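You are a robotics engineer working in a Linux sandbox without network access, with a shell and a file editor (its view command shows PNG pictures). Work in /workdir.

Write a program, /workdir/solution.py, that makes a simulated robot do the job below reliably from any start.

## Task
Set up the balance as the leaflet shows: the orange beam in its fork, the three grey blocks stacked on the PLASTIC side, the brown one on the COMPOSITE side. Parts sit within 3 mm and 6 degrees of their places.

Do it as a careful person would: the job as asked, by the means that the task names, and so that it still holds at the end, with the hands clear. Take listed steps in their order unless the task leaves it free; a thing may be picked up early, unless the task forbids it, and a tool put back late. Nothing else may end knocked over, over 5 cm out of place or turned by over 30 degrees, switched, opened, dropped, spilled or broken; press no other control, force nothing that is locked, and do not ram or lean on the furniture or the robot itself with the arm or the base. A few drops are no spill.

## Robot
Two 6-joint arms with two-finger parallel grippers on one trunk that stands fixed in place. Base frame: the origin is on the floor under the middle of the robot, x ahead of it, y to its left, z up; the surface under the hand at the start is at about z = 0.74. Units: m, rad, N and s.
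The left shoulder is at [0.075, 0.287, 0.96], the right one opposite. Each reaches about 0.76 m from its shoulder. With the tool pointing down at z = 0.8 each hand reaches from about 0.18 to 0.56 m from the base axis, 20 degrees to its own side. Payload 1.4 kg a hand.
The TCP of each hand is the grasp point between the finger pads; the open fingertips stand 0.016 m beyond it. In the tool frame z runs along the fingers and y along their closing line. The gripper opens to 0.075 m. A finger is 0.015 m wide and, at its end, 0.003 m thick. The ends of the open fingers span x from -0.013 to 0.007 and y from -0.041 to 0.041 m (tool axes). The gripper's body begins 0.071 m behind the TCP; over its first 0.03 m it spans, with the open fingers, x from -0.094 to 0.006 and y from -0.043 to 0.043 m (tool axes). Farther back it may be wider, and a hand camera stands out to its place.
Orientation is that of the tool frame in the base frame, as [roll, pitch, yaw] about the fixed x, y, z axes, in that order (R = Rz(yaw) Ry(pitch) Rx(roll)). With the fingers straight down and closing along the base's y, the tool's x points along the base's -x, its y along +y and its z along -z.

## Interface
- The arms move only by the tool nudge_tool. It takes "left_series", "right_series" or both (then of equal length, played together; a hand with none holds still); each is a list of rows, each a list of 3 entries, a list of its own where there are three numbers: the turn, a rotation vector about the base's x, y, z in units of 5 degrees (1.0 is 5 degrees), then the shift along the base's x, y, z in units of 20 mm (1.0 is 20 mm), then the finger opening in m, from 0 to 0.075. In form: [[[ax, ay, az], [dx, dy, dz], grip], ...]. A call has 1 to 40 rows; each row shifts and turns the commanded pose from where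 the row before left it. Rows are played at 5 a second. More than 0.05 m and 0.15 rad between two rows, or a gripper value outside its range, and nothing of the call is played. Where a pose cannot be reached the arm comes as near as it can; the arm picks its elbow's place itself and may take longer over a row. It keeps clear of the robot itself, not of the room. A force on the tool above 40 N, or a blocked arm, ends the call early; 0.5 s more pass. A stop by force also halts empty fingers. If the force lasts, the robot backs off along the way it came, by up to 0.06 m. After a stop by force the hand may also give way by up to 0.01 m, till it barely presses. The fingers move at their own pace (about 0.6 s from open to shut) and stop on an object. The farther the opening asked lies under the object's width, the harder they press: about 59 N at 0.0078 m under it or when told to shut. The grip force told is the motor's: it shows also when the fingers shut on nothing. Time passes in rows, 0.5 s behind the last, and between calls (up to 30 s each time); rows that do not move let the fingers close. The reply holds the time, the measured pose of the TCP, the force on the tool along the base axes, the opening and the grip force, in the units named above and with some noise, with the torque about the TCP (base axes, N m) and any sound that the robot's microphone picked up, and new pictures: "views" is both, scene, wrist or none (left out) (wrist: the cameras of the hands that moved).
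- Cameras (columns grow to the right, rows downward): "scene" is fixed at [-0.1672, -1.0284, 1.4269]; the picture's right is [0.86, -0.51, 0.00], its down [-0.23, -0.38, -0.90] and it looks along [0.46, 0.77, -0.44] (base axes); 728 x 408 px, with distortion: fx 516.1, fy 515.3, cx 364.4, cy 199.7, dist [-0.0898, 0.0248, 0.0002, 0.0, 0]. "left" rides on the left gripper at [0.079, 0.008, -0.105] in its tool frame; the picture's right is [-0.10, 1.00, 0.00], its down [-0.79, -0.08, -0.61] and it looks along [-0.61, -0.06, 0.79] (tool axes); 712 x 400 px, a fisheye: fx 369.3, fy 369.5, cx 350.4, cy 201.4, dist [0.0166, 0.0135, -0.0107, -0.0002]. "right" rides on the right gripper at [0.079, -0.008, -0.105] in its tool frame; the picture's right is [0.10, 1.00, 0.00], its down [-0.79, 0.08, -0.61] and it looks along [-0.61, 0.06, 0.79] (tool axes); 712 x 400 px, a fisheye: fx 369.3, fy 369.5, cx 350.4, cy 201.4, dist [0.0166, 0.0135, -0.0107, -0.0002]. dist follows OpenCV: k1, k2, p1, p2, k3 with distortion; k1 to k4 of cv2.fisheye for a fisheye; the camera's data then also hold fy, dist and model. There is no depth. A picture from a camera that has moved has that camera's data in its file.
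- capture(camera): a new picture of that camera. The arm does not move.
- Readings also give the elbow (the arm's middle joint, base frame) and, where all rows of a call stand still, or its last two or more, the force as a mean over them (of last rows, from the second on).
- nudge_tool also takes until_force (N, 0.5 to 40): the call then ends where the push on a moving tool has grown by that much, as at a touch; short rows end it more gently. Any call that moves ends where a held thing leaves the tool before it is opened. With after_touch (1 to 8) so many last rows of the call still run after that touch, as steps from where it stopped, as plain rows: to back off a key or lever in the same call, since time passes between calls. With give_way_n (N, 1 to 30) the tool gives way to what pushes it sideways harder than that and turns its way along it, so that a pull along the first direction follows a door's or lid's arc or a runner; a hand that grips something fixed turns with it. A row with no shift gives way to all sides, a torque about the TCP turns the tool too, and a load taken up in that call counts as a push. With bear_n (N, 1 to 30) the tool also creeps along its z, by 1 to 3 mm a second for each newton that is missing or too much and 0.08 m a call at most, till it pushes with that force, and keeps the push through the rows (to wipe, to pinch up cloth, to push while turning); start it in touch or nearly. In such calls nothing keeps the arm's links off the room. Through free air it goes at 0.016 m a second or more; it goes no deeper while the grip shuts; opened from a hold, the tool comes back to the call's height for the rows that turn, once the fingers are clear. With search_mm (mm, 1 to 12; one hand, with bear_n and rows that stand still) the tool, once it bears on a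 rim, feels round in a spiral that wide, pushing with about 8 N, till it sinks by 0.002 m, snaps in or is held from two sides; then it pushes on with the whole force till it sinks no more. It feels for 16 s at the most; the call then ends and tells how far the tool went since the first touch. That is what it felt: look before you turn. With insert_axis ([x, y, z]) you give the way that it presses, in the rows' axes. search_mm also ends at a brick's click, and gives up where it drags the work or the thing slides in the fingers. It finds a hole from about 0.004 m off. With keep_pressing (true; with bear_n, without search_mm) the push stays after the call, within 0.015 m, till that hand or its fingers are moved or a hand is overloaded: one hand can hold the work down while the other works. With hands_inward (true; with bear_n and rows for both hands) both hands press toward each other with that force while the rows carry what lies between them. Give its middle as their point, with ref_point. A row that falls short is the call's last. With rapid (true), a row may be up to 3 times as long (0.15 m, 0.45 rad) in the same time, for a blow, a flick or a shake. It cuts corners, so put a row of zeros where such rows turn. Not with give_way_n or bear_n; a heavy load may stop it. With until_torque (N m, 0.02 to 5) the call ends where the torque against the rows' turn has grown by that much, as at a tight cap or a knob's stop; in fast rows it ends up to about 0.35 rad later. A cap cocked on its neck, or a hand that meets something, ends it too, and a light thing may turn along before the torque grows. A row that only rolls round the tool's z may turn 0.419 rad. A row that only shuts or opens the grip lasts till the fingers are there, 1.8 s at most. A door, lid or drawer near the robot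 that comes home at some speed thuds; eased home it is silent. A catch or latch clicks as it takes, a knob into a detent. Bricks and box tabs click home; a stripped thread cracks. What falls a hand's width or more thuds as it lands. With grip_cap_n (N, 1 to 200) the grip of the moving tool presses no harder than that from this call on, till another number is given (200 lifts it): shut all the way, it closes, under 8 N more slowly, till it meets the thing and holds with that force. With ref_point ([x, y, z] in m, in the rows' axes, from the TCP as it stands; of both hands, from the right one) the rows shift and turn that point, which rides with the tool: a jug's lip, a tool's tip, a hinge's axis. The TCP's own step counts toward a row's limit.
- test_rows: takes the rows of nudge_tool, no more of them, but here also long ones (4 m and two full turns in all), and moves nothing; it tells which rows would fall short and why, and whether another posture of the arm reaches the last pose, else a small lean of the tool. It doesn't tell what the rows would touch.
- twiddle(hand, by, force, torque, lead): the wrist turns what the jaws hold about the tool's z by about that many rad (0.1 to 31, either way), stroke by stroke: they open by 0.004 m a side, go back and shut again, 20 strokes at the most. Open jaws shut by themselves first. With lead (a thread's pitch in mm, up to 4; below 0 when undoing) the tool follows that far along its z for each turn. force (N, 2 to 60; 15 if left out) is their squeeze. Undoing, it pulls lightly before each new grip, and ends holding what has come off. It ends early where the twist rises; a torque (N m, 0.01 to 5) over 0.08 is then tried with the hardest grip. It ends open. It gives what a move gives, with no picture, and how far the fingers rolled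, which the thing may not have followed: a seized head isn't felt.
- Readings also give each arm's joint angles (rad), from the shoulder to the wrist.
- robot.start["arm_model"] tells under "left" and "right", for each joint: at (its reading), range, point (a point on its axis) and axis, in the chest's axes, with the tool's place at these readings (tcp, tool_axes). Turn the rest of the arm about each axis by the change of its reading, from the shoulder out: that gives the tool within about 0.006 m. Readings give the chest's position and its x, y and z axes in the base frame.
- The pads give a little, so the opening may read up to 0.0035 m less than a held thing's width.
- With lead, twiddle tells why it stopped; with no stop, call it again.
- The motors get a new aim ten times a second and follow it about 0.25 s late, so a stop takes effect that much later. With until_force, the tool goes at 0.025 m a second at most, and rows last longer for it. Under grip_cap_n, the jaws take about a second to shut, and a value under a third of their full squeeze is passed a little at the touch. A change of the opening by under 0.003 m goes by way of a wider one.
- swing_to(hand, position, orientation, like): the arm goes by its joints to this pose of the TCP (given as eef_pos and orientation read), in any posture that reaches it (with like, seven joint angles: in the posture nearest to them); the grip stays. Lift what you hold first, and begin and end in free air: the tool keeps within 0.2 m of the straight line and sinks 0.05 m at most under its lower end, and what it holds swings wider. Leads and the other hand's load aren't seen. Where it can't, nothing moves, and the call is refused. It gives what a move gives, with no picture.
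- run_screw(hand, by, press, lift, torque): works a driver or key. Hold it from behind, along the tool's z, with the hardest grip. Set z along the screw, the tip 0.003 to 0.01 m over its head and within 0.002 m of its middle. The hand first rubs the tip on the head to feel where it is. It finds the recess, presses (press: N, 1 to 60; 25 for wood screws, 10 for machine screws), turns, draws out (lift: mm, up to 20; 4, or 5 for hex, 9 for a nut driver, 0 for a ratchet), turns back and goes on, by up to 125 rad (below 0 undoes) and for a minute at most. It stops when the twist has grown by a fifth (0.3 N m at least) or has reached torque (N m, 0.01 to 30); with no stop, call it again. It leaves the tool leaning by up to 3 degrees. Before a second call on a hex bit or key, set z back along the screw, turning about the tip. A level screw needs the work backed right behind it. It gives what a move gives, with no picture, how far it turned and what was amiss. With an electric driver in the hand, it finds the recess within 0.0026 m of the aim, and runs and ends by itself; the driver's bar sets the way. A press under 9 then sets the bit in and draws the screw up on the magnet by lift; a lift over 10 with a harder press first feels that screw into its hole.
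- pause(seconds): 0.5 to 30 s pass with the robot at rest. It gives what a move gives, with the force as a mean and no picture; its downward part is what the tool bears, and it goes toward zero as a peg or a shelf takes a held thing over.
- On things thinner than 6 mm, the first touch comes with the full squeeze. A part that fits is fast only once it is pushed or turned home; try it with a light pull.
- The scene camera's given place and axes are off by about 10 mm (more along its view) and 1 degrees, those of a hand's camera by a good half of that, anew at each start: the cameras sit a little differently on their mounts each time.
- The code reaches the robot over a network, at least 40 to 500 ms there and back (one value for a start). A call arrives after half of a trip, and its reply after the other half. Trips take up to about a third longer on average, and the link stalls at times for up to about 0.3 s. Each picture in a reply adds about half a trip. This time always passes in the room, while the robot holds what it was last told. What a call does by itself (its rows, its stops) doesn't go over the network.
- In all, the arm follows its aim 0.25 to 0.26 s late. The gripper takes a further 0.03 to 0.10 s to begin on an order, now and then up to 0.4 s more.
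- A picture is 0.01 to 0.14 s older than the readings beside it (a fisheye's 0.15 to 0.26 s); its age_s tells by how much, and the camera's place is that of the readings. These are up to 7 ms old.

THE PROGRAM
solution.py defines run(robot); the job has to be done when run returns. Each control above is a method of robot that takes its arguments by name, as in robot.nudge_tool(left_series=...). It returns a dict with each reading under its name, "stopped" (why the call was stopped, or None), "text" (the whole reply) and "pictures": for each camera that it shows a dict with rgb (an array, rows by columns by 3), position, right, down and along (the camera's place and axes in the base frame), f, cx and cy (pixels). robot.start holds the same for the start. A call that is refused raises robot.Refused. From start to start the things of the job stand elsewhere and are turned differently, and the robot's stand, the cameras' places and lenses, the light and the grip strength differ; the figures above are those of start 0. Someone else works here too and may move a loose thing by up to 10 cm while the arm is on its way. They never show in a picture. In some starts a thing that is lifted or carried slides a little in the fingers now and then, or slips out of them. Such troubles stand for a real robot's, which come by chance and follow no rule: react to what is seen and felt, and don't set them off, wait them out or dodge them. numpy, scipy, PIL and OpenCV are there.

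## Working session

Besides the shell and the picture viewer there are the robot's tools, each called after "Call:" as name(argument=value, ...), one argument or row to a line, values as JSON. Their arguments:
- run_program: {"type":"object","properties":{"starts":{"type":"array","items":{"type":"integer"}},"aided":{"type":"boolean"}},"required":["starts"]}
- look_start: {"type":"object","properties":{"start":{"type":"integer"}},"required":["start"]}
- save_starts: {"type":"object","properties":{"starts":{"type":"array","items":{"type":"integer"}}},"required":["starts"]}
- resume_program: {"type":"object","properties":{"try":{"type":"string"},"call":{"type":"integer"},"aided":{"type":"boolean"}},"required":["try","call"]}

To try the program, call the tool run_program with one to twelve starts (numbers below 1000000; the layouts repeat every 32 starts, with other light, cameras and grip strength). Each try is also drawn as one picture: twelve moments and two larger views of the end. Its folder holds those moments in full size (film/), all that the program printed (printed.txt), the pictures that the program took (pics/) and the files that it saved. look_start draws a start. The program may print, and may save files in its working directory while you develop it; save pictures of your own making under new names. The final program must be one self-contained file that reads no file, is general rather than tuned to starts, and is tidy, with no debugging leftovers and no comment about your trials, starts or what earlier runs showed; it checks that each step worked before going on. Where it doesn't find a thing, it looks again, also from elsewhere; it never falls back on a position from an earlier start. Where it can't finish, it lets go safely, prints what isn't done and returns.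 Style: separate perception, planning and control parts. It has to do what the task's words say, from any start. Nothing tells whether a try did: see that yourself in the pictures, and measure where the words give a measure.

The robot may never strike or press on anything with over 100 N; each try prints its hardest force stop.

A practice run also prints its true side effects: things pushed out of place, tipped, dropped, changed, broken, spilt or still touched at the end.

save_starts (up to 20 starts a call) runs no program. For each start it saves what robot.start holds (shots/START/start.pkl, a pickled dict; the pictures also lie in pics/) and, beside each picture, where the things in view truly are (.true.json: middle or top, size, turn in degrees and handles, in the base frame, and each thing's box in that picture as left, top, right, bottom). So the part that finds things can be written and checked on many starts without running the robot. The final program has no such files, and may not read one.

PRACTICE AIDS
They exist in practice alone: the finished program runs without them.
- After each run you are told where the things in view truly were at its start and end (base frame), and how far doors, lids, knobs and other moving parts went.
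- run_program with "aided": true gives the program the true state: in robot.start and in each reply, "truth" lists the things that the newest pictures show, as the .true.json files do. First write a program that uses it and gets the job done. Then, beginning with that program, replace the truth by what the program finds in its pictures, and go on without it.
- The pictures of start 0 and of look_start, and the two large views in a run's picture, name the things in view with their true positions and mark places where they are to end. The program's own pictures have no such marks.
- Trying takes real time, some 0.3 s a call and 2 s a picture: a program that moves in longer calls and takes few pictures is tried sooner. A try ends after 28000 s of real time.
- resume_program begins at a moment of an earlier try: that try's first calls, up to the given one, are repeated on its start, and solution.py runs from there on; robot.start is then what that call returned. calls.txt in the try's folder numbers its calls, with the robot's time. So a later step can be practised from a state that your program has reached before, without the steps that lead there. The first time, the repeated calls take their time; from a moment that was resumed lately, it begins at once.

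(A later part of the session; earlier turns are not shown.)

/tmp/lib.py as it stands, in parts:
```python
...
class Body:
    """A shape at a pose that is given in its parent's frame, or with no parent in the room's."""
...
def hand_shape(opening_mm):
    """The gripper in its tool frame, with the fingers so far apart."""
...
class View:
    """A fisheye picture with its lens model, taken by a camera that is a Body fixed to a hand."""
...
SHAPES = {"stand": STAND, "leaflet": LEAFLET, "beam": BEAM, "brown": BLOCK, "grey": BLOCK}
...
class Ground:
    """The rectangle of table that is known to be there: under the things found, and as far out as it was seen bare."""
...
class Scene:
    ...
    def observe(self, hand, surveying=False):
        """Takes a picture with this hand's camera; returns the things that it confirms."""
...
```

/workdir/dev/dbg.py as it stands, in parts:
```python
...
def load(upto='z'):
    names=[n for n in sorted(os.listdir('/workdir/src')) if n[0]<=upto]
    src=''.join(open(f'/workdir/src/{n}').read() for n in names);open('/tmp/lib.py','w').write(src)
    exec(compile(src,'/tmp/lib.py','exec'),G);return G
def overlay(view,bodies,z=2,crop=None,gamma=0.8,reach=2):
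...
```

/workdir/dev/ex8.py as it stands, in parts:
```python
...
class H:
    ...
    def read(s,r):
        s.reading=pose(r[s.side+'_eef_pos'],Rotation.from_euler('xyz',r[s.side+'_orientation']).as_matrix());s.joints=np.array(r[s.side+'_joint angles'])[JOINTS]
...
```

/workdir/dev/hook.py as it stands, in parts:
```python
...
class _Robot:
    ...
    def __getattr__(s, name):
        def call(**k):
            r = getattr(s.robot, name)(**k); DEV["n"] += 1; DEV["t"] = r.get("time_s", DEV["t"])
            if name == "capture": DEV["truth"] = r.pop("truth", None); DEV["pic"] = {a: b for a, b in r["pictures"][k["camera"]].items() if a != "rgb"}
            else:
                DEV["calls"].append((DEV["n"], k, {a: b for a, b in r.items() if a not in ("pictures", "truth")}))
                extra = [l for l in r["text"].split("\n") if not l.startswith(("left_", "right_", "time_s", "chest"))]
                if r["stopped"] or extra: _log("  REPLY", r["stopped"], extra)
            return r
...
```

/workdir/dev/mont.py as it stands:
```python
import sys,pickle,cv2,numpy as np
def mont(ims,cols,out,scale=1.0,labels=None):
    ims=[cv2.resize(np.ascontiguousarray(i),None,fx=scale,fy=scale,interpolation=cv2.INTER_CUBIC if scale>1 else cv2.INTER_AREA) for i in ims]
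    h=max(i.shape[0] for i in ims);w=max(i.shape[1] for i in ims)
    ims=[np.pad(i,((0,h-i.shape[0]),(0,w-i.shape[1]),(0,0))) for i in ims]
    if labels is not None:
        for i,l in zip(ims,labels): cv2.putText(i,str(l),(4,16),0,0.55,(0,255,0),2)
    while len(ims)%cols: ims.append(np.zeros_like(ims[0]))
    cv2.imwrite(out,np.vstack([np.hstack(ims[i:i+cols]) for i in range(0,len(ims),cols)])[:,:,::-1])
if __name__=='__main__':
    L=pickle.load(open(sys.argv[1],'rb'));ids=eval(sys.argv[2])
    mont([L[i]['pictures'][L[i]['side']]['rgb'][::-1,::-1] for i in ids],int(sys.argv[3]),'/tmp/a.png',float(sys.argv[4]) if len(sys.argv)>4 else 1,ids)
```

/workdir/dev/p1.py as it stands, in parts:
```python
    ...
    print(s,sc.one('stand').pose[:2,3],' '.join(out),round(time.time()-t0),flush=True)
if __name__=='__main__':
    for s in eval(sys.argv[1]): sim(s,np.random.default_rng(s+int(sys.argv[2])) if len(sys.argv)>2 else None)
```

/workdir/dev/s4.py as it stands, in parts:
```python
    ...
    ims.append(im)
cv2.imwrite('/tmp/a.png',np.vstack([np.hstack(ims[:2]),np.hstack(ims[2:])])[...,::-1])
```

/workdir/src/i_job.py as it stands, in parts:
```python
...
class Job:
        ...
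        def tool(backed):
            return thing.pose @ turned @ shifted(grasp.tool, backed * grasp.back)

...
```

```bash
cd /workdir; cut -c1-190 runs/012_start0/log.txt | head -70; cut -c1-190 runs/012_start2/log.txt | head -110
```

```text
   1    4.1   REPLY None ["left joints allow a turn about the tool's z of: [1.745, -2.443]"]
   2    8.1   REPLY None ["right joints allow a turn about the tool's z of: [2.443, -1.745]"]
   5   10.4   REPLY None ["left joints allow a turn about the tool's z of: [1.745, -2.443]"]
   6   10.4   look l [ 8.   6.3  2.   3.5 -1.2 -0.5] st:0.94/557 be:0.97/285 gr:0.93/182 gr:0.87/142 7.7s
   7   20.8   REPLY None ["left joints allow a turn about the tool's z of: [2.443, -1.92]"]
   8   20.8   look l [-3.4 -0.8 -1.9 -0.8  0.6 -0.1] st:0.95/398 be:0.98/391 gr:0.94/186 gr:0.74/142 4.5s
   9   28.0   REPLY None ["left joints allow a turn about the tool's z of: [2.793, -1.396]"]
  10   28.0   look l [-1.3  0.8  0.2 -0.7  0.3  0.1] st:1.00/360 be:0.98/401 gr:0.84/142 gr:0.85/186 4.1s
  11   36.2   REPLY None ["left joints allow a turn about the tool's z of: [1.745, -2.443]"]
  12   37.5   REPLY None ["right joints allow a turn about the tool's z of: [2.443, -1.745]"]
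  13   37.5   look r [-9.5  0.  -3.5  1.4 -0.3  0.6] st:0.93/491 gr:0.96/186 gr:0.84/160 5.2s
  14   45.5   REPLY None ["right joints allow a turn about the tool's z of: [1.92, -2.269]"]
  15   45.5   look r [ 4.1  0.  -0.   0.5 -0.1 -0. ] st:0.96/571 be:0.99/168 gr:0.95/186 gr:0.97/186 gr:0.91/140 br:1.00/160 4.2s
  16   52.3   REPLY None ["right joints allow a turn about the tool's z of: [1.396, -2.793]"]
  17   52.3   look r [ 0.5  1.1  2.  -0.  -0.5 -0. ] st:0.98/569 be:1.00/453 gr:0.95/186 gr:0.99/160 gr:0.96/186 br:1.00/160 2.3s
  18   58.7   REPLY None ["right joints allow a turn about the tool's z of: [2.618, -1.745]"]
  18   58.7 fetch the beam in its fork
  18   58.7 choose_pick left beam at [520.1 439.6 812. ] grasp 0 turned 0 0.4s
  18   58.7 route [ 286.   389.3 1000.7] [ 286.   389.3 1000.7] [451.8 417.5 876.9] -> [451.8 417.5 861.9] 0.1s
  19   60.2   REPLY None ["left joints allow a turn about the tool's z of: [1.745, -2.443]"]
  20   63.6   REPLY None ["left joints allow a turn about the tool's z of: [2.094, -2.094]"]
  21   63.6   look l [-0.8 -2.6 -2.8  0.8 -0.2 -0.1] st:0.94/290 be:0.97/273 1.7s
  22   67.1   REPLY None ["left joints allow a turn about the tool's z of: [2.094, -2.094]"]
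  23   68.3   REPLY None ["left joints allow a turn about the tool's z of: [2.094, -2.094]"]
  24   69.2   REPLY None ["left joints allow a turn about the tool's z of: [2.094, -2.094]"]
  24   69.2 settle     [ 0.1  0.1  1.1  0.1 -0.3 -0.2] aim-read [-0.3 -1.6 -5.6] 0.0s
  25   69.2   look l [-0.8 -0.1 -0.4 -0.1  0.1  0.1] st:0.88/250 be:0.98/272 1.7s
  25   69.2 align True [-0.5 -0.2  0.7  0.  -0.3 -0.1] 1.7s
  26   73.0   REPLY None ["left joints allow a turn about the tool's z of: [2.094, -2.094]"]
  27   74.0   REPLY None ["left joints allow a turn about the tool's z of: [2.094, -2.094]"]
  28   75.0   REPLY None ["left joints allow a turn about the tool's z of: [2.094, -2.094]"]
  28   75.0 settle     [ 0.5  0.1  0.9  0.   0.2 -0. ] aim-read [ 3.5 -0.7 -1.9] 0.0s
  29   75.0   look l [-1.6 -2.7  1.6 -0.3 -0.2 -0. ] st:0.88/171 be:0.97/315 1.6s
  30   77.7   REPLY None ["left joints allow a turn about the tool's z of: [2.094, -2.094]"]
  31   78.6   REPLY None ["left joints allow a turn about the tool's z of: [2.094, -2.094]"]
  32   79.6   REPLY None ["left joints allow a turn about the tool's z of: [2.094, -2.094]"]
  33   80.6   REPLY None ["left joints allow a turn about the tool's z of: [2.094, -2.094]"]
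  33   80.6 settle     [-0.8 -0.6  1.7 -0.2 -0.2 -0. ] aim-read [-0.5  0.5  2.6] 0.0s
  34   80.6   look l [ 0.2 -0.6  0.  -0.1  0.1  0.1] st:0.88/171 be:0.98/303 1.4s
  34   80.6 align True [-0.4 -0.9  1.6 -0.3 -0.1  0.1] 3.2s
  34   80.6 take left beam  
  35   83.3   REPLY None ["left joints allow a turn about the tool's z of: [2.094, -2.094]"]
  35   83.3 set_grip 0.0 -> 9.7 0.1s
  36   85.2   REPLY None ["left joints allow a turn about the tool's z of: [2.094, -2.094]"]
  37   86.8   REPLY None ["left joints allow a turn about the tool's z of: [2.094, -2.094]"]
  37   86.8 settle     [ 0.8  0.2 -1.2  0.1  0.9 -0. ] aim-read [ 9.8  1.9 16.8] 0.0s
  38   86.8   look l [ 2.2  1.1 -0.7  0.3  0.6  0.2] st:0.90/230 be:0.98/162 1.4s
  38   86.8 deliver left the beam in its fork
  38   86.8 route [466.5 423.7 854.4] [466.5 423.7 974.4] [467.6 218.6 974.4] -> [526.5 206.8 878.7] 2.0s
  39   98.8   REPLY None ["left joints allow a turn about the tool's z of: [0.873, -3.316]"]
  40  100.6   REPLY None ["left joints allow a turn about the tool's z of: [0.698, -3.491]"]
  41  100.6   look l [-1.3  4.8 -2.3 -1.1  0.9  0.1] st:0.86/377 be:0.88/163 gr:0.92/142 gr:0.94/162 2.3s
  42  106.0   REPLY None ["left joints allow a turn about the tool's z of: [0.698, -3.491]"]
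  43  107.3   REPLY None ["left joints allow a turn about the tool's z of: [0.698, -3.491]"]
  43  107.3 settle     [ 0.7  0.   1.4  0.4  0.6 -0.2] aim-read [ 5.1 -2.1  3.1] 0.0s
  44  107.3   look l [ 1.9 -0.1  0.5 -0.3 -0.6  0.4] st:0.93/322 be:0.92/167 gr:0.72/186 gr:0.91/186 1.9s
  44  107.3 align True [-0.7 -0.3  0.7  0.6 -0.1 -0.5] 1.9s
  45  110.5   REPLY None ["left joints allow a turn about the tool's z of: [0.698, -3.491]"]
  46  111.5   REPLY None ["left joints allow a turn about the tool's z of: [0.698, -3.491]"]
  46  111.5 settle     [ 0.5 -0.4  0.1  0.1  0.1 -0.3] aim-read [ 4.3 -2.6  1.6] 0.0s
  47  111.5   look l [ 1.   1.1 -0.9  0.1 -0.1  0.1] st:0.94/316 be:0.95/167 gr:0.70/186 gr:0.89/186 1.6s
  47  111.5 align True [-0.7  0.6  0.9  0.1 -0.  -0.4] 1.7s
  48  114.8   REPLY None ["left joints allow a turn about the tool's z of: [0.698, -3.491]"]
  49  116.3   REPLY None ["left joints allow a turn about the tool's z of: [0.698, -3.491]"]
  50  117.9   REPLY None ["left joints allow a turn about the tool's z of: [0.698, -3.491]"]
  50  117.9 Traceback (most recent call last):
  File "solution.py", line 1427, in run
    try: _run(_Robot(robot))
         ~~~~^^^^^^^^^^^^^^^
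  File "solution.py", line 1362, in run
   1    3.9   REPLY None ["left joints allow a turn about the tool's z of: [1.745, -2.443]"]
   2    7.3   REPLY None ["right joints allow a turn about the tool's z of: [2.443, -1.745]"]
   5    9.8   REPLY None ["left joints allow a turn about the tool's z of: [1.745, -2.443]"]
   6    9.8   look l [-1.1 -2.  -1.5 -1.4 -0.9  0.5] st:0.96/576 gr:0.96/186 7.6s
   7   20.3   REPLY None ["left joints allow a turn about the tool's z of: [2.269, -1.92]"]
   8   20.3   look l [ 6.2  0.4  2.1 -0.3 -0.4  0.1] st:0.94/565 gr:0.96/186 gr:0.95/186 5.8s
   9   28.8   REPLY None ["left joints allow a turn about the tool's z of: [2.793, -1.396]"]
  10   28.8   look l [ 3.1 -2.3 -0.8 -0.3  0.  -0. ] st:0.96/362 gr:0.76/142 gr:0.98/186 be:0.96/488 br:0.94/186 6.1s
  11   39.2   REPLY None ["left joints allow a turn about the tool's z of: [1.745, -2.443]"]
  12   40.6   REPLY None ["right joints allow a turn about the tool's z of: [2.443, -1.745]"]
  13   40.6   look r [46.9 -8.  -2.9 -1.6 -1.8  1.9] st:0.98/576 gr:0.97/186 br:0.95/186 5.3s
  14   49.0   REPLY None ["right joints allow a turn about the tool's z of: [1.92, -2.269]"]
  15   49.0   look r [-7.2  1.4  4.  -0.3  0.4 -0.1] st:0.98/488 gr:0.99/160 gr:0.94/186 be:0.87/466 br:1.00/123 gr:0.95/186 4.1s
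  16   55.9   REPLY None ["right joints allow a turn about the tool's z of: [1.396, 0.0]"]
  17   55.9   look r [-0.9  2.2  1.8  0.3  0.3 -0. ] st:0.99/313 gr:0.96/186 gr:0.80/142 be:0.93/468 br:0.96/186 gr:0.76/142 2.6s
  18   62.6   REPLY None ["right joints allow a turn about the tool's z of: [2.443, -1.745]"]
  18   62.6 fetch the beam in its fork
  18   62.6 choose_pick left beam at [644.3 360.4 812. ] grasp 4 turned 180 0.4s
  18   62.6 route [ 287.7  387.6 1000. ] [ 287.7  387.6 1000. ] [617.3 294.4 826.5] -> [617.3 294.4 811.5] 0.2s
  19   64.3   REPLY None ["left joints allow a turn about the tool's z of: [1.745, -2.443]"]
  20   70.5   REPLY None ["left joints allow a turn about the tool's z of: [0.349, -3.665]"]
  21   70.5   look l [-1.1  2.  -1.9 -0.3  0.1 -0.5] be:0.90/146 1.5s
  22   73.8   REPLY None ["left joints allow a turn about the tool's z of: [0.349, -3.665]"]
  23   74.8   REPLY None ["left joints allow a turn about the tool's z of: [0.349, -3.665]"]
  23   74.8 settle     [-2.   0.7 -1.7 -0.2  0.4 -0.2] aim-read [ 0.5  1.  -4.8] 0.0s
  24   74.8   look l [-1.6 -0.1  0.8  0.5 -0.1  0.1] be:1.00/139 1.3s
  25   77.5   REPLY None ["left joints allow a turn about the tool's z of: [0.349, -3.665]"]
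  26   78.5   REPLY None ["left joints allow a turn about the tool's z of: [0.349, -3.665]"]
  27   79.5   REPLY None ["left joints allow a turn about the tool's z of: [0.349, -3.665]"]
  28   80.5   REPLY None ["left joints allow a turn about the tool's z of: [0.349, -3.665]"]
  28   80.5 settle     [ 0.7 -3.2 -0.4  0.3 -0.5  0.3] aim-read [0.4 1.4 3.6] 0.1s
  29   80.5   look l [-0.2  0.5  0.4 -0.1 -0.  -0.1] be:1.00/136 1.3s
  29   80.5 align True [-0.1 -2.6  0.1  0.2 -0.8  0.2] 2.7s
  30   84.2   REPLY None ["left joints allow a turn about the tool's z of: [0.349, -3.665]"]
  31   85.6   REPLY None ["left joints allow a turn about the tool's z of: [0.349, -3.665]"]
  32   86.7   REPLY None ["left joints allow a turn about the tool's z of: [0.349, -3.665]"]
  32   86.7 settle     [-0.9  1.4  0.2 -0.4  0.1 -0.3] aim-read [-1.4  2.5 -8.5] 0.0s
  33   86.7   look l [-0.6  0.6 -0.1  0.1  0.1  0.1] be:0.99/118 1.1s
  34   88.9   REPLY None ["left joints allow a turn about the tool's z of: [0.349, -3.665]"]
  34   88.9 settle     [-1.2 -1.4  0.9  0.1  0.5  0.2] aim-read [-2.5  2.4 -7.5] 0.0s
  35   88.9   look l [-0.2  0.6 -0.  -0.2 -0.  -0.1] be:0.99/110 1.2s
  35   88.9 align True [-1.4 -0.8  1.2 -0.1  0.2  0.1] 2.4s
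  35   88.9 take left beam  
  36   91.3   REPLY None ["left joints allow a turn about the tool's z of: [0.349, -3.665]"]
  36   91.3 set_grip 0.0 -> 21.5 0.1s
  37   93.2   REPLY None ["left joints allow a turn about the tool's z of: [0.349, -3.665]"]
  38   95.0   REPLY None ["left joints allow a turn about the tool's z of: [0.349, -3.665]"]
  38   95.0 settle     [ 1.4 -4.1 -0.5  1.2 -0.2  0.6] aim-read [ 4.2  0.7 22.6] 0.0s
  39   95.0   look l [-0.4  0.8 -0.  -0.   0.1 -0.1] be:0.97/98 1.1s
  39   95.0 deliver left the beam in its fork
  39   95.0 route [661.7 332.  842.5] [621.8 329.8 962.5] [520.  -49.8 962.5] -> [551.8 -74.  869.6] 3.0s
  40  108.0   REPLY None ["left joints allow a turn about the tool's z of: [0.349, -3.665]"]
  41  109.8   REPLY None ["left joints allow a turn about the tool's z of: [0.349, -3.665]"]
  42  109.8   look l [ 1.3 -3.2  1.  -0.2  0.6 -0. ] st:0.99/377 be:0.97/98 1.4s
  43  114.2   REPLY None ["left joints allow a turn about the tool's z of: [0.349, -3.665]"]
  44  115.4   REPLY None ["left joints allow a turn about the tool's z of: [0.349, -3.665]"]
  44  115.4 settle     [ 1.6 -1.5 -1.1 -0.7  0.3  0.1] aim-read [ 4.7  0.2 11.8] 0.0s
  45  115.4   look l [-1.4  2.7  0.5  0.7 -0.1  0.1] st:0.74/306 be:0.97/98 1.0s
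  46  117.5   REPLY None ["left joints allow a turn about the tool's z of: [0.349, -3.665]"]
  46  117.5 settle     [ 1.  -0.2  1.5 -0.8  0.4  0.1] aim-read [3.7 0.2 9.9] 0.0s
  47  117.5   look l [-1.4 -0.2  0.1 -1.  -0.1 -0.5] st:0.94/300 be:0.97/98 1.0s
  47  117.5 align True [ 2.4 -0.   0.9  0.2 -0.1  0. ] 2.0s
  48  119.9   REPLY None ["left joints allow a turn about the tool's z of: [0.349, -3.665]"]
  49  120.9   REPLY None ["left joints allow a turn about the tool's z of: [0.349, -3.665]"]
  49  120.9 settle     [ 0.  -0.4  1.   0.2 -0.1  0. ] aim-read [4.3 0.3 8.5] 0.0s
  50  120.9   look l [-0.1  0.2  1.1 -0.1  0.1  0.1] st:0.94/274 be:0.97/98 1.3s
  50  120.9 align True [ 0.1  0.5  1.2  0.4 -0.1  0.2] 1.3s
  51  124.0   REPLY None ["left joints allow a turn about the tool's z of: [0.349, -3.665]"]
  51  124.0 settle     [-0.5 -0.3 -1.4 -0.   0.4 -0.3] aim-read [ 4.  -0.3 10.4] 0.0s
  52  124.0   look l [0.1 1.1 1.2 0.1 0.1 0. ] st:0.91/220 be:0.86/87 1.1s
  52  124.0 align True [-0.3  0.8 -0.2 -0.1  0.4 -0. ] 1.1s
  53  126.4   REPLY None ["left joints allow a turn about the tool's z of: [0.349, -3.665]"]
  54  127.5   REPLY None ["left joints allow a turn about the tool's z of: [0.349, -3.665]"]
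  55  128.5   REPLY None ["left joints allow a turn about the tool's z of: [0.349, -3.665]"]
  56  129.5   REPLY None ["left joints allow a turn about the tool's z of: [0.349, -3.665]"]
  56  129.5 settle     [ 0.2  0.2  0.4  0.1 -0.3  0. ] aim-read [3.1 0.1 7.7] 0.0s
  57  129.5   look l [ 0.2  1.   1.  -0.2 -0.  -0.1] st:0.91/215 be:0.81/79 1.3s
  58  132.0   REPLY None ["left joints allow a turn about the tool's z of: [0.349, -3.665]"]
  59  133.0   REPLY None ["left joints allow a turn about the tool's z of: [0.349, -3.665]"]
  60  134.0   REPLY None ["left joints allow a turn about the tool's z of: [0.349, -3.665]"]
  61  135.1   REPLY None ["left joints allow a turn about the tool's z of: [0.349, -3.665]"]
  61  135.1 settle     [-0.1  0.9  0.5  0.4 -0.4  0.1] aim-read [ 1.7 -0.1 10.4] 0.0s
  62  135.1   look l [ 0.7  0.5  0.8 -0.  -0.1 -0.1] st:0.93/216 be:0.84/77 1.2s
  63  137.5   REPLY None ["left joints allow a turn about the tool's z of: [0.349, -3.665]"]
  64  138.5   REPLY None ["left joints allow a turn about the tool's z of: [0.349, -3.665]"]
  65  139.5   REPLY None ["left joints allow a turn about the tool's z of: [0.349, -3.665]"]
  66  140.6   REPLY None ["left joints allow a turn about the tool's z of: [0.349, -3.665]"]
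  66  140.6 settle     [ 0.5 -0.8 -2.  -0.   0.1 -0.2] aim-read [ 2.6  1.6 15.7] 0.0s
  67  140.6   look l [ 1.   1.   1.5 -0.1  0.2 -0.1] st:0.92/223 be:0.86/77 1.2s
  67  140.6 align True [-0.4  0.6 -1.1 -0.1 -0.  -0.1] 3.9s
  68  142.9   REPLY None ["left joints allow a turn about the tool's z of: [0.349, -3.665]"]
  68  142.9 set_grip 39.0 -> 38.6 0.0s
  69  145.2   REPLY None ["left joints allow a turn about the tool's z of: [0.349, -3.665]"]
  69  145.2 settle     [ 2.1  4.3  5.  -0.5  0.8 -0.6] aim-read [-1.3 -1.3 11.4] 0.0s
  70  145.2   look l [ 0.3 -0.1  4.1  0.6  0.4  0.6] st:0.77/271 be:0.89/114 1.1s
  70  145.2 fetch the beam in its fork
  70  145.2 choose_pick right beam at [561.6 -34.9 835.3] grasp 3 turned 0 0.2s
  70  145.2 route [506.7 -68.2 839.3] [475.8 -42.7 839.3] [ 252.7  375.4 1000. ] -> [ 290.  390. 1000.] 0.2s
  71  148.6   REPLY None ["left joints allow a turn about the tool's z of: [0.349, -3.142]"]
  72  156.5   REPLY None ["left joints allow a turn about the tool's z of: [1.745, -2.618]"]
  72  156.5 route [ 290.  -387.  1001.8] [ 252.6 -372.9 1001.8] [472.4 -14.  850.6] -> [505.3   8.8 835.6] 0.4s
  73  158.5   REPLY None ["right joints allow a turn about the tool's z of: [2.443, -1.92]"]
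  74  165.7   REPLY None ["right joints allow a turn about the tool's z of: [2.793, -0.524]"]
  75  165.7   look r [-1.9 -3.8 -0.3  0.7  3.1 -0.3] st:0.65/312 gr:0.96/91 be:0.96/135 1.5s
  76  169.4   REPLY None ["right joints allow a turn about the tool's z of: [3.491, -0.524]"]
  77  170.7   REPLY None ["right joints allow a turn about the tool's z of: [3.491, -0.524]"]
  78  171.7   REPLY None ["right joints allow a turn about the tool's z of: [3.491, -0.524]"]
  78  171.7 settle     [ 0.1 -0.3 -0.6  0.3 -0.1  0.1] aim-read [ 2.2 -1.2 -6.1] 0.0s
  79  171.7   look r [-2.  -1.2  3.5 -0.2 -1.3 -0.1] st:0.78/266 gr:0.96/55 be:0.92/118 1.3s
  80  174.3   REPLY None ["right joints allow a turn about the tool's z of: [3.491, -0.524]"]
```

View /workdir/runs/012_start2/film.png

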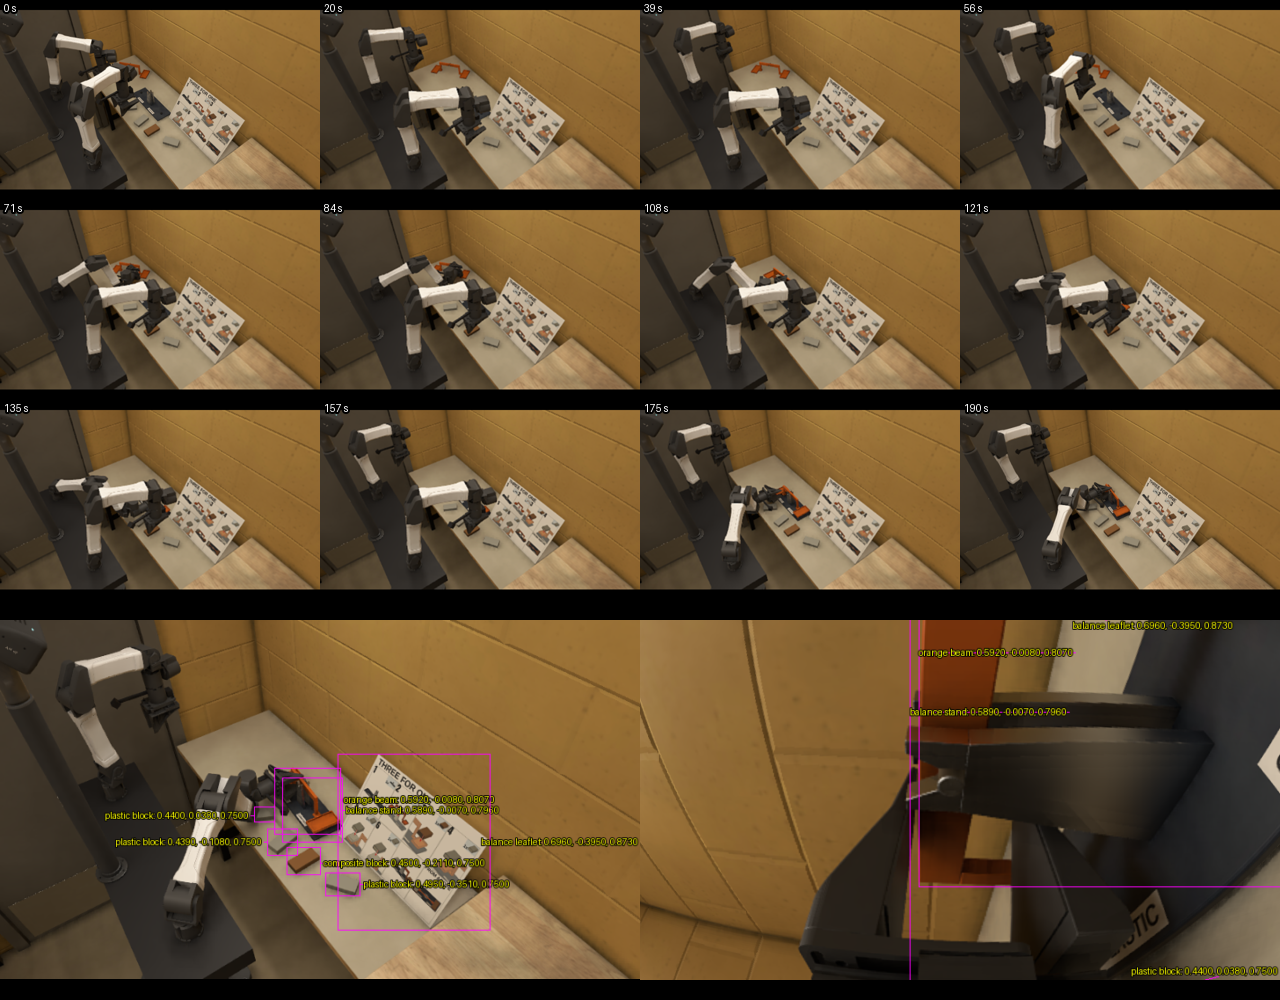

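```bash
cd /workdir; sed -i 's/("left_", "right_", "time_s", "chest")/("left_", "right_", "time_s", "chest", "left joints allow", "right joints allow")/' dev/hook.py
cat > dev/rp.py <<'E'
"""replay helpers: R=Run('012_start2'); sc,hand,H=R.state(n,'after')"""
from dbg import *
globals().update(load())
from PIL import Image
class FakeRobot:
    Refused=ValueError
    def __init__(s,st): s.start=st
    def capture(s,camera): return dict(pictures={camera:s.pic})
class Run:
    def __init__(s,name):
        s.dir=sorted(glob.glob(f'/workdir/runs/{name}'))[-1];d=pickle.load(open(s.dir+'/dev.pkl','rb'));s.__dict__.update(d);s.by={o['n']:o for o in s.obs}
    def state(s,n,when='after'):
        o=s.by[n];S=o[when];rb=FakeRobot(s.start);job=Job(rb);H=job.hands;sc=job.scene
        rb.pic=dict(o['pic'],rgb=np.array(Image.open(f"{s.dir}/pics/{n:03d}_{o['side']}.png").convert('RGB')))
        for h,d in zip(H,S['hands']):
            h.tool.local=d['tool'];h.width=d['width'];h.tool.shape=hand_shape(round(d['width']*1e3));h.camera.local=d['cam'];h.reading=d['reading'];h.aim=d['aim'];h.grip=d['grip']
            c=h.calibration;c.errors,c.covariance,c.remainder,c.begun=d['cal'][:4]
        sc.things=[Body(SHAPES[nm],loc,name=nm) for nm,loc,_,_ in S['things']];al=[h.tool for h in H]+sc.things
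        for t,(_,_,p,lost) in zip(sc.things,S['things']): t.parent=None if p is None else al[p];t.lost=lost
        if S['ground']: sc.ground=Ground(S['ground'][0]);sc.ground.box=S['ground'][1].copy()
        h=H[o['side']=='right'];s.job=job;s.view=View(rb.pic,h.camera);return sc,h
    def show(s,n,when='after',z=1.5,redo=False,plain=False,gamma=0.7):
        sc,h=s.state(n,'before' if redo else when)
        if redo: sc.observe(h)
        im=np.ascontiguousarray(overlay(s.view,[] if plain else sc.present+[h.tool],z,gamma=gamma));cv2.putText(im,str(n),(5,20),0,0.7,(255,255,0),2);return im
def sheet(ims,cols=2,out='/tmp/a.png'):
    ims=ims+[ims[0]*0]*(-len(ims)%cols);cv2.imwrite(out,np.vstack([np.hstack(ims[i:i+cols]) for i in range(0,len(ims),cols)])[...,::-1])
if __name__=='__main__':
    R=Run(sys.argv[1]);o=sys.argv[3] if len(sys.argv)>3 else ''
    ns=eval(sys.argv[2]);sheet([R.show(n,'before' if 'b' in o else 'after',z=2.5 if len(ns)==1 else 1.3 if len(ns)<7 else 0.9,redo='r' in o,plain='p' in o) for n in ns],1 if len(ns)==1 else 2 if len(ns)<7 else 3)
E
python dev/rp.py 012_start2 "[50,67,70,75,79,92]"; for s in 0 5; do grep -v REPLY runs/012_start$s/log.txt | cut -c1-170 | tail -n +20| head -75; done
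```

```text
  35   83.3 set_grip 0.0 -> 9.7 0.1s
  37   86.8 settle     [ 0.8  0.2 -1.2  0.1  0.9 -0. ] aim-read [ 9.8  1.9 16.8] 0.0s
  38   86.8   look l [ 2.2  1.1 -0.7  0.3  0.6  0.2] st:0.90/230 be:0.98/162 1.4s
  38   86.8 deliver left the beam in its fork
  38   86.8 route [466.5 423.7 854.4] [466.5 423.7 974.4] [467.6 218.6 974.4] -> [526.5 206.8 878.7] 2.0s
  41  100.6   look l [-1.3  4.8 -2.3 -1.1  0.9  0.1] st:0.86/377 be:0.88/163 gr:0.92/142 gr:0.94/162 2.3s
  43  107.3 settle     [ 0.7  0.   1.4  0.4  0.6 -0.2] aim-read [ 5.1 -2.1  3.1] 0.0s
  44  107.3   look l [ 1.9 -0.1  0.5 -0.3 -0.6  0.4] st:0.93/322 be:0.92/167 gr:0.72/186 gr:0.91/186 1.9s
  44  107.3 align True [-0.7 -0.3  0.7  0.6 -0.1 -0.5] 1.9s
  46  111.5 settle     [ 0.5 -0.4  0.1  0.1  0.1 -0.3] aim-read [ 4.3 -2.6  1.6] 0.0s
  47  111.5   look l [ 1.   1.1 -0.9  0.1 -0.1  0.1] st:0.94/316 be:0.95/167 gr:0.70/186 gr:0.89/186 1.6s
  47  111.5 align True [-0.7  0.6  0.9  0.1 -0.  -0.4] 1.7s
  50  117.9 Traceback (most recent call last):
  File "solution.py", line 1427, in run
    try: _run(_Robot(robot))
         ~~~~^^^^^^^^^^^^^^^
  File "solution.py", line 1362, in run
    Job(robot).work()
    ~~~~~~~~~~~~~~~^^
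  File "solution.py", line 1354, in work
    self.deliver(holding, steps[0])
    ~~~~~~~~~~~~^^^^^^^^^^^^^^^^^^^
  File "solution.py", line 1411, in g
    t0 = time.process_time(); r = f(s, *a, **k)
                                  ~^^^^^^^^^^^^
  File "solution.py", line 1328, in deliver
    self.align(hand, thing, over(10), twist((1.2, 1, 2.5), 1), watched, 4)
    ~~~~~~~~~~^^^^^^^^^^^^^^^^^^^^^^^^^^^^^^^^^^^^^^^^^^^^^^^^^^^^^^^^^^^^
  File "solution.py", line 1411, in g
    t0 = time.process_time(); r = f(s, *a, **k)
                                  ~^^^^^^^^^^^^
  File "solution.py", line 1255, in align
    hand.settle(body, goal(), 0.7 * tolerance)
    ~~~~~~~~~~~^^^^^^^^^^^^^^^^^^^^^^^^^^^^^^^
  File "solution.py", line 1411, in g
    t0 = time.process_time(); r = f(s, *a, **k)
                                  ~^^^^^^^^^^^^
  File "solution.py", line 1183, in settle
    self._play(paced([self.aim, aim], 12 * MM) + [aim])
    ~~~~~~~~~~^^^^^^^^^^^^^^^^^^^^^^^^^^^^^^^^^^^^^^^^^
  File "solution.py", line 1139, in _play
    raise Setback(f"the {self.side} arm stopped short ({reply['stopped'] or 'it cannot follow'})")
<run_path>.Setback: the left arm stopped short (it cannot follow)

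  29   80.8   look l [0.1 0.1 0.9 0.  0.  0. ] be:0.93/137 1.4s
  29   80.8 deliver left the beam in its fork
  29   80.8 route [473.1 347.8 849.5] [433.4 343.2 969.5] [475.5  46.7 969.5] -> [509.6  25.8 874.2] 3.0s
  32   96.8   look l [ 0.9  4.5  0.3 -0.3  0.7  0. ] st?:0.25/309 be:0.92/145 gr:0.99/156 gr:0.96/186 gr:0.99/156 1.6s
  35  104.2 settle     [ 1.6 -1.3 -1.2 -0.3  0.  -0.1] aim-read [ 1.7 -5.1  3.3] 0.0s
  36  104.2   look l [ 2.5  3.6  3.9 -0.1  0.1 -0.1] st:0.98/333 be:0.91/147 gr:0.87/186 gr:0.93/177 gr:0.88/186 1.4s
  40  111.5 settle     [-1.1 -3.  -3.1 -1.   0.3 -0.3] aim-read [ 7.  -5.  24.3] 0.0s
  41  111.5   look l [ 0.9  1.3  1.8  0.7 -0.1 -0.2] st:0.86/298 be:0.85/145 gr:0.95/186 gr:0.97/177 gr:0.95/186 1.7s
  43  116.4 settle     [-0.2 -0.1  0.9 -0.3 -0.2  0.1] aim-read [ 5.1 -4.2 17.9] 0.0s
  44  116.4   look l [ 1.6  1.1 -0.2  0.1  0.1 -0.1] st:0.85/325 be:0.93/147 gr:0.95/186 gr:0.90/186 gr:0.95/186 br:0.96/27 1.5s
  44  116.4 align True [-1.5  0.9 -0.2 -0.4 -0.1  0. ] 4.7s
  48  123.2 settle     [-0.4 -0.2 -0.9 -0.1 -0.2  0. ] aim-read [ 4.7 -4.7 15.5] 0.0s
  49  123.2   look l [ 1.6  1.1 -0.1  0.1  0.  -0.1] st:0.86/331 be:0.88/147 gr:0.96/186 gr:0.95/177 gr:0.96/186 1.5s
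  49  123.2 align True [-1.7  1.  -1.7 -0.1 -0.2  0.1] 1.6s
  53  130.6 settle     [-0.7  0.   2.4  0.6 -0.   0. ] aim-read [ 2.8 -5.4  3.7] 0.0s
  54  130.6   look l [ 1.9  1.6 -1.  -0.1  0.1 -0.2] st:0.84/310 be:0.85/147 gr:0.96/186 gr:0.95/176 gr:0.96/186 1.6s
  58  137.3 settle     [ 0.6  0.5 -1.   0.1  0.3  0. ] aim-read [ 1.9 -6.9  6.8] 0.0s
  59  137.3   look l [ 1.3  1.1 -0.   0.1  0.1 -0.1] st:0.83/304 be:0.86/147 gr:0.95/186 gr:0.95/176 gr:0.95/186 1.5s
  63  143.9 settle     [ 0.5 -1.2 -4.2 -0.2 -0.1 -0. ] aim-read [ 2.4 -5.4 16. ] 0.0s
  64  143.9   look l [ 1.2  0.5  0.9  0.1  0.1 -0. ] st:0.91/267 be:0.84/140 gr:0.96/186 gr:0.94/176 gr:0.96/186 1.2s
  67  149.0 settle     [-0.6 -0.6  0.2 -0.2  0.5  0.3] aim-read [ 4.5 -7.8 16.1] 0.0s
  68  149.0   look l [0.7 0.  0.3 0.2 0.1 0. ] st:0.90/278 be:0.86/147 gr:0.95/186 gr:0.95/176 gr:0.95/186 1.2s
  68  149.0 align False [ 0.3 -1.4 -2.5 -0.6  0.  -0.3] 5.7s
  72  155.6 settle     [ 0.6 -0.9  0.3 -0.1 -0.3 -0.2] aim-read [ 5.5 -5.4 12.5] 0.0s
  73  155.6   look l [ 0.4 -0.1  0.3  0.1  0.   0.1] st:0.91/276 be:0.87/135 gr:0.95/186 gr:0.95/176 gr:0.95/186 1.2s
  77  161.9 settle     [ 0.2  0.7  0.3  0.5 -0.  -0.3] aim-read [ 2.6 -5.1  7.8] 0.0s
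  78  161.9   look l [ 1.3  0.6 -0.2 -0.   0.1  0.1] st:0.82/296 be:0.85/143 gr:0.95/186 gr:0.95/175 gr:0.95/186 1.4s
  82  168.4 settle     [ 0.1  0.3  1.4 -0.  -0.2  0.4] aim-read [ 2.3 -4.2  6.2] 0.0s
  83  168.4   look l [ 0.8  0.3  0.2  0.1  0.1 -0.1] st:0.86/285 be:0.86/145 gr:0.94/186 gr:0.95/176 gr:0.94/186 1.6s
  83  168.4 align True [-0.3  0.7 -0.1 -0.2 -0.6  0.6] 4.3s
  84  171.6 set_grip 27.4 -> 27.8 0.0s
  86  175.2 settle     [-0.8  0.8  0.3  0.4 -0.6  0.1] aim-read [ 1.8 -0.6 11.8] 0.0s
  87  175.2   look l [ 1.8 -2.1 -0.1 -0.7 -0.1  0.3] st:0.95/346 be:0.81/214 gr:0.88/186 gr:0.94/177 gr:0.88/186 br:0.81/58 2.0s
  87  175.2 fetch the brown block on the COMPOSITE tray
  87  175.2 choose_pick right brown at [ 490.3 -275.6  750. ] grasp 0 turned 180 0.8s
  87  175.2 route [507.1  43.8 884.8] [507.1  43.8 899.8] [ 290.  390. 1000.] -> [ 290.  390. 1000.] 0.1s
  89  186.4 route [ 287.7 -388.7  998.4] [ 287.7 -388.7  998.4] [ 473.9 -230.8  806.8] -> [ 473.9 -230.8  806.8] 0.0s
  92  192.8   look r [-1.9  5.3 -0.5 -0.4  0.3  0.3] be:0.99/98 br:0.90/138 3.8s
  92  192.8 Traceback (most recent call last):
  File "solution.py", line 1427, in run
    try: _run(_Robot(robot))
         ~~~~^^^^^^^^^^^^^^^
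  File "solution.py", line 1362, in run
    Job(robot).work()
    ~~~~~~~~~~~~~~~^^
  File "solution.py", line 1356, in work
    self.fetch(steps[0])
    ~~~~~~~~~~^^^^^^^^^^
  File "solution.py", line 1411, in g
    t0 = time.process_time(); r = f(s, *a, **k)
                                  ~^^^^^^^^^^^^
  File "solution.py", line 1289, in fetch
    raise Setback(f"the {thing.name} has been moved")
<run_path>.Setback: the brown has been moved

  92  192.8 END the beam in its fork [ 0.  -1.9 -0.  -0.1 -0.9  0.1]Traceback (most recent call last):
  File "/workdir/dev/rp.py", line 30, in <module>
    ns=eval(sys.argv[2]);sheet([R.show(n,'before' if 'b' in o else 'after',z=2.5 if len(ns)==1 else 1.3 if len(ns)<7 else 0.9,redo='r' in o,plain='p' in o) for n in ns],1 if len(ns)==1 else 2 if len(ns)<7 else 3)
                                ~~~~~~^^^^^^^^^^^^^^^^^^^^^^^^^^^^^^^^^^^^^^^^^^^^^^^^^^^^^^^^^^^^^^^^^^^^^^^^^^^^^^^^^^^^^^^^^^^^^^^^^^^^^^^^^^^^^^^^^^^^^
  File "/workdir/dev/rp.py", line 23, in show
    sc,h=s.state(n,'before' if redo else when)
         ~~~~~~~^^^^^^^^^^^^^^^^^^^^^^^^^^^^^^
  File "/workdir/dev/rp.py", line 14, in state
    rb.pic=dict(o['pic'],rgb=np.array(Image.open(f"{s.dir}/pics/{n:03d}_{o['side']}.png").convert('RGB')))
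                                      ~~~~~~~~~~^^^^^^^^^^^^^^^^^^^^^^^^^^^^^^^^^^^^^^^^^
    fp = builtins.open(filename, "rb")
FileNotFoundError: [Errno 2] No such file or directory: '/workdir/runs/012_start2/pics/067_left.png'
```

View /tmp/a.png

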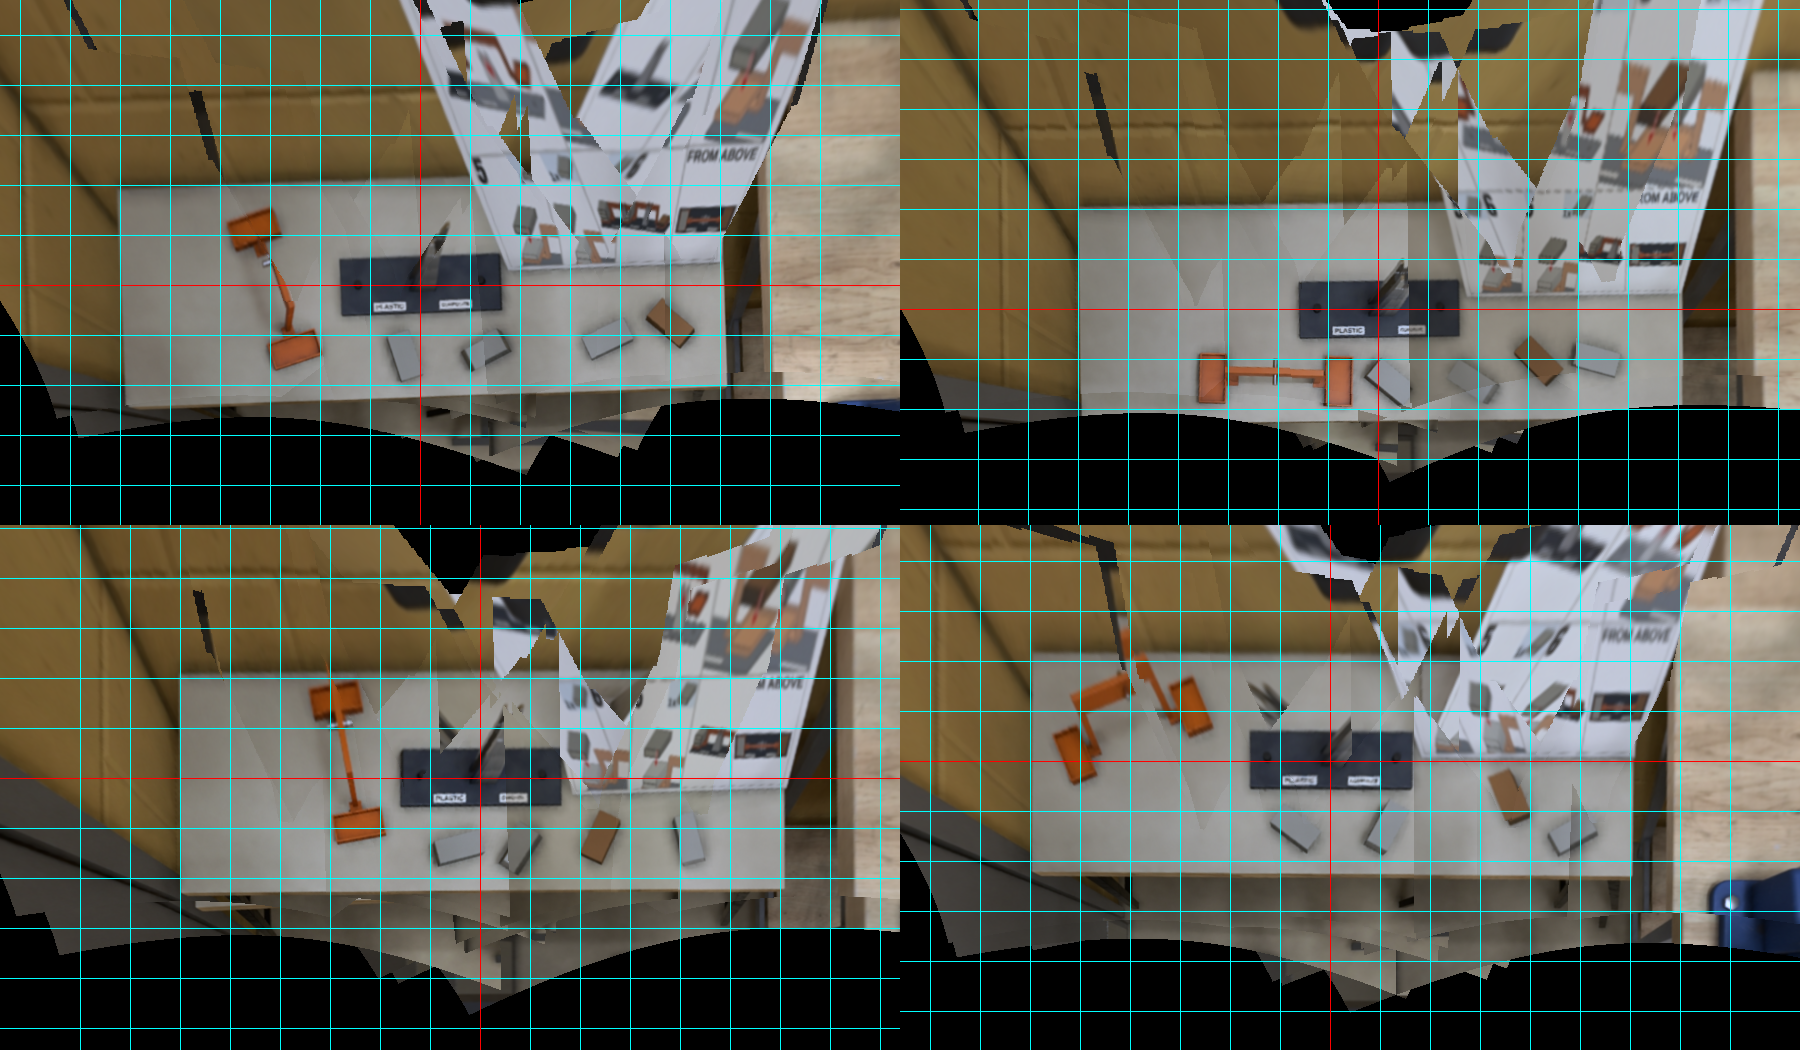

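```bash
cd /workdir; ls runs/012_start2/pics | grep png | tr '\n' ' '; grep -c . runs/012_start2/calls.txt; grep capture runs/012_start2/calls.txt | cut -d' ' -f1 | tr '\n' ' '; echo; ls runs/012_start10/pics | grep png | tr '\n' ' '; grep capture runs/012_start10/calls.txt | cut -d' ' -f1 | tr '\n' ' '
```

```text
000_left.png 000_right.png 000_scene.png 004_left.png 005_right.png 007_left.png 010_left.png 013_left.png 017_right.png 020_right.png 023_right.png 029_left.png 032_left.png 038_left.png 043_left.png 045_left.png 050_left.png 054_left.png 058_left.png 060_left.png 064_left.png 066_left.png 072_left.png 078_left.png 083_left.png 087_left.png 094_right.png 098_right.png 104_right.png 107_right.png 113_right.png 92
3 4 6 8 10 13 15 17 21 24 29 33 35 39 42 45 47 50 52 57 62 67 70 75 79 84 87 92 
000_left.png 000_right.png 000_scene.png 004_left.png 005_right.png 007_left.png 010_left.png 013_left.png 017_right.png 020_right.png 022_right.png 028_left.png 032_left.png 037_left.png 042_left.png 047_left.png 051_left.png 056_left.png 059_left.png 063_left.png 069_left.png 073_left.png 080_right.png 085_right.png 090_right.png 093_right.png 099_right.png 102_right.png 105_right.png 111_right.png 116_right.png 122_right.png 127_right.png 133_right.png 136_right.png 142_right.png 147_right.png 152_right.png 157_right.png 162_right.png 165_right.png 170_right.png 176_right.png 181_right.png 187_right.png 192_right.png 198_right.png 203_right.png 208_right.png 214_right.png 219_right.png 225_right.png 230_right.png 235_right.png 241_right.png 246_right.png 249_right.png 253_right.png 257_right.png 260_right.png 265_right.png 269_right.png 274_right.png 279_right.png 282_right.png 285_right.png 288_right.png 292_right.png 295_right.png 298_right.png 303_right.png 308_right.png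 313_right.png 316_right.png 318_right.png 321_right.png 324_right.png 329_right.png 335_right.png 340_right.png 345_right.png 349_right.png 355_right.png 359_right.png 364_right.png 367_right.png 372_right.png 378_right.png 383_right.png 388_right.png 393_right.png 399_right.png 404_right.png 409_right.png 414_right.png 420_right.png 425_right.png 429_right.png 434_right.png 439_right.png 445_right.png 450_right.png 3 4 6 8 10 13 15 17 21 25 29 33 37 40 44 47 50 55 59 64 68 72 75 80 82 85 90 95 100 105 110 113 118 123 127 132 137 139 144 149 154 159 164 169 174 179 184 189 194 199 204 209 214 217 221 224 227 232 235 240 245 247 250 253 257 260 262 267 272 277 279 281 284 287 292 297 302 307 311 316 320 325 328 333 338 343 348 353 358 363 368 373 378 383 387 392 397 402 407 
```

```bash
cd /workdir; python - <<'E'
s=open('dev/rp.py').read()
s=s.replace("s.by={o['n']:o for o in s.obs}","""s.by={o['n']:o for o in s.obs}
        ns=[int(l.split()[0]) for l in open(s.dir+'/calls.txt') if 'capture' in l];fs=sorted((f for f in glob.glob(s.dir+'/pics/*.png') if '/000_' not in f),key=lambda f:int(f.split('/')[-1].split('_')[0]));s.files=dict(zip(ns,fs))""")
s=s.replace("""f"{s.dir}/pics/{n:03d}_{o['side']}.png\"""","s.files[n]")
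open('dev/rp.py','w').write(s)
E
python dev/rp.py 012_start2 "[50,67,70,75,79,92]"
```

```text
(no output)
```

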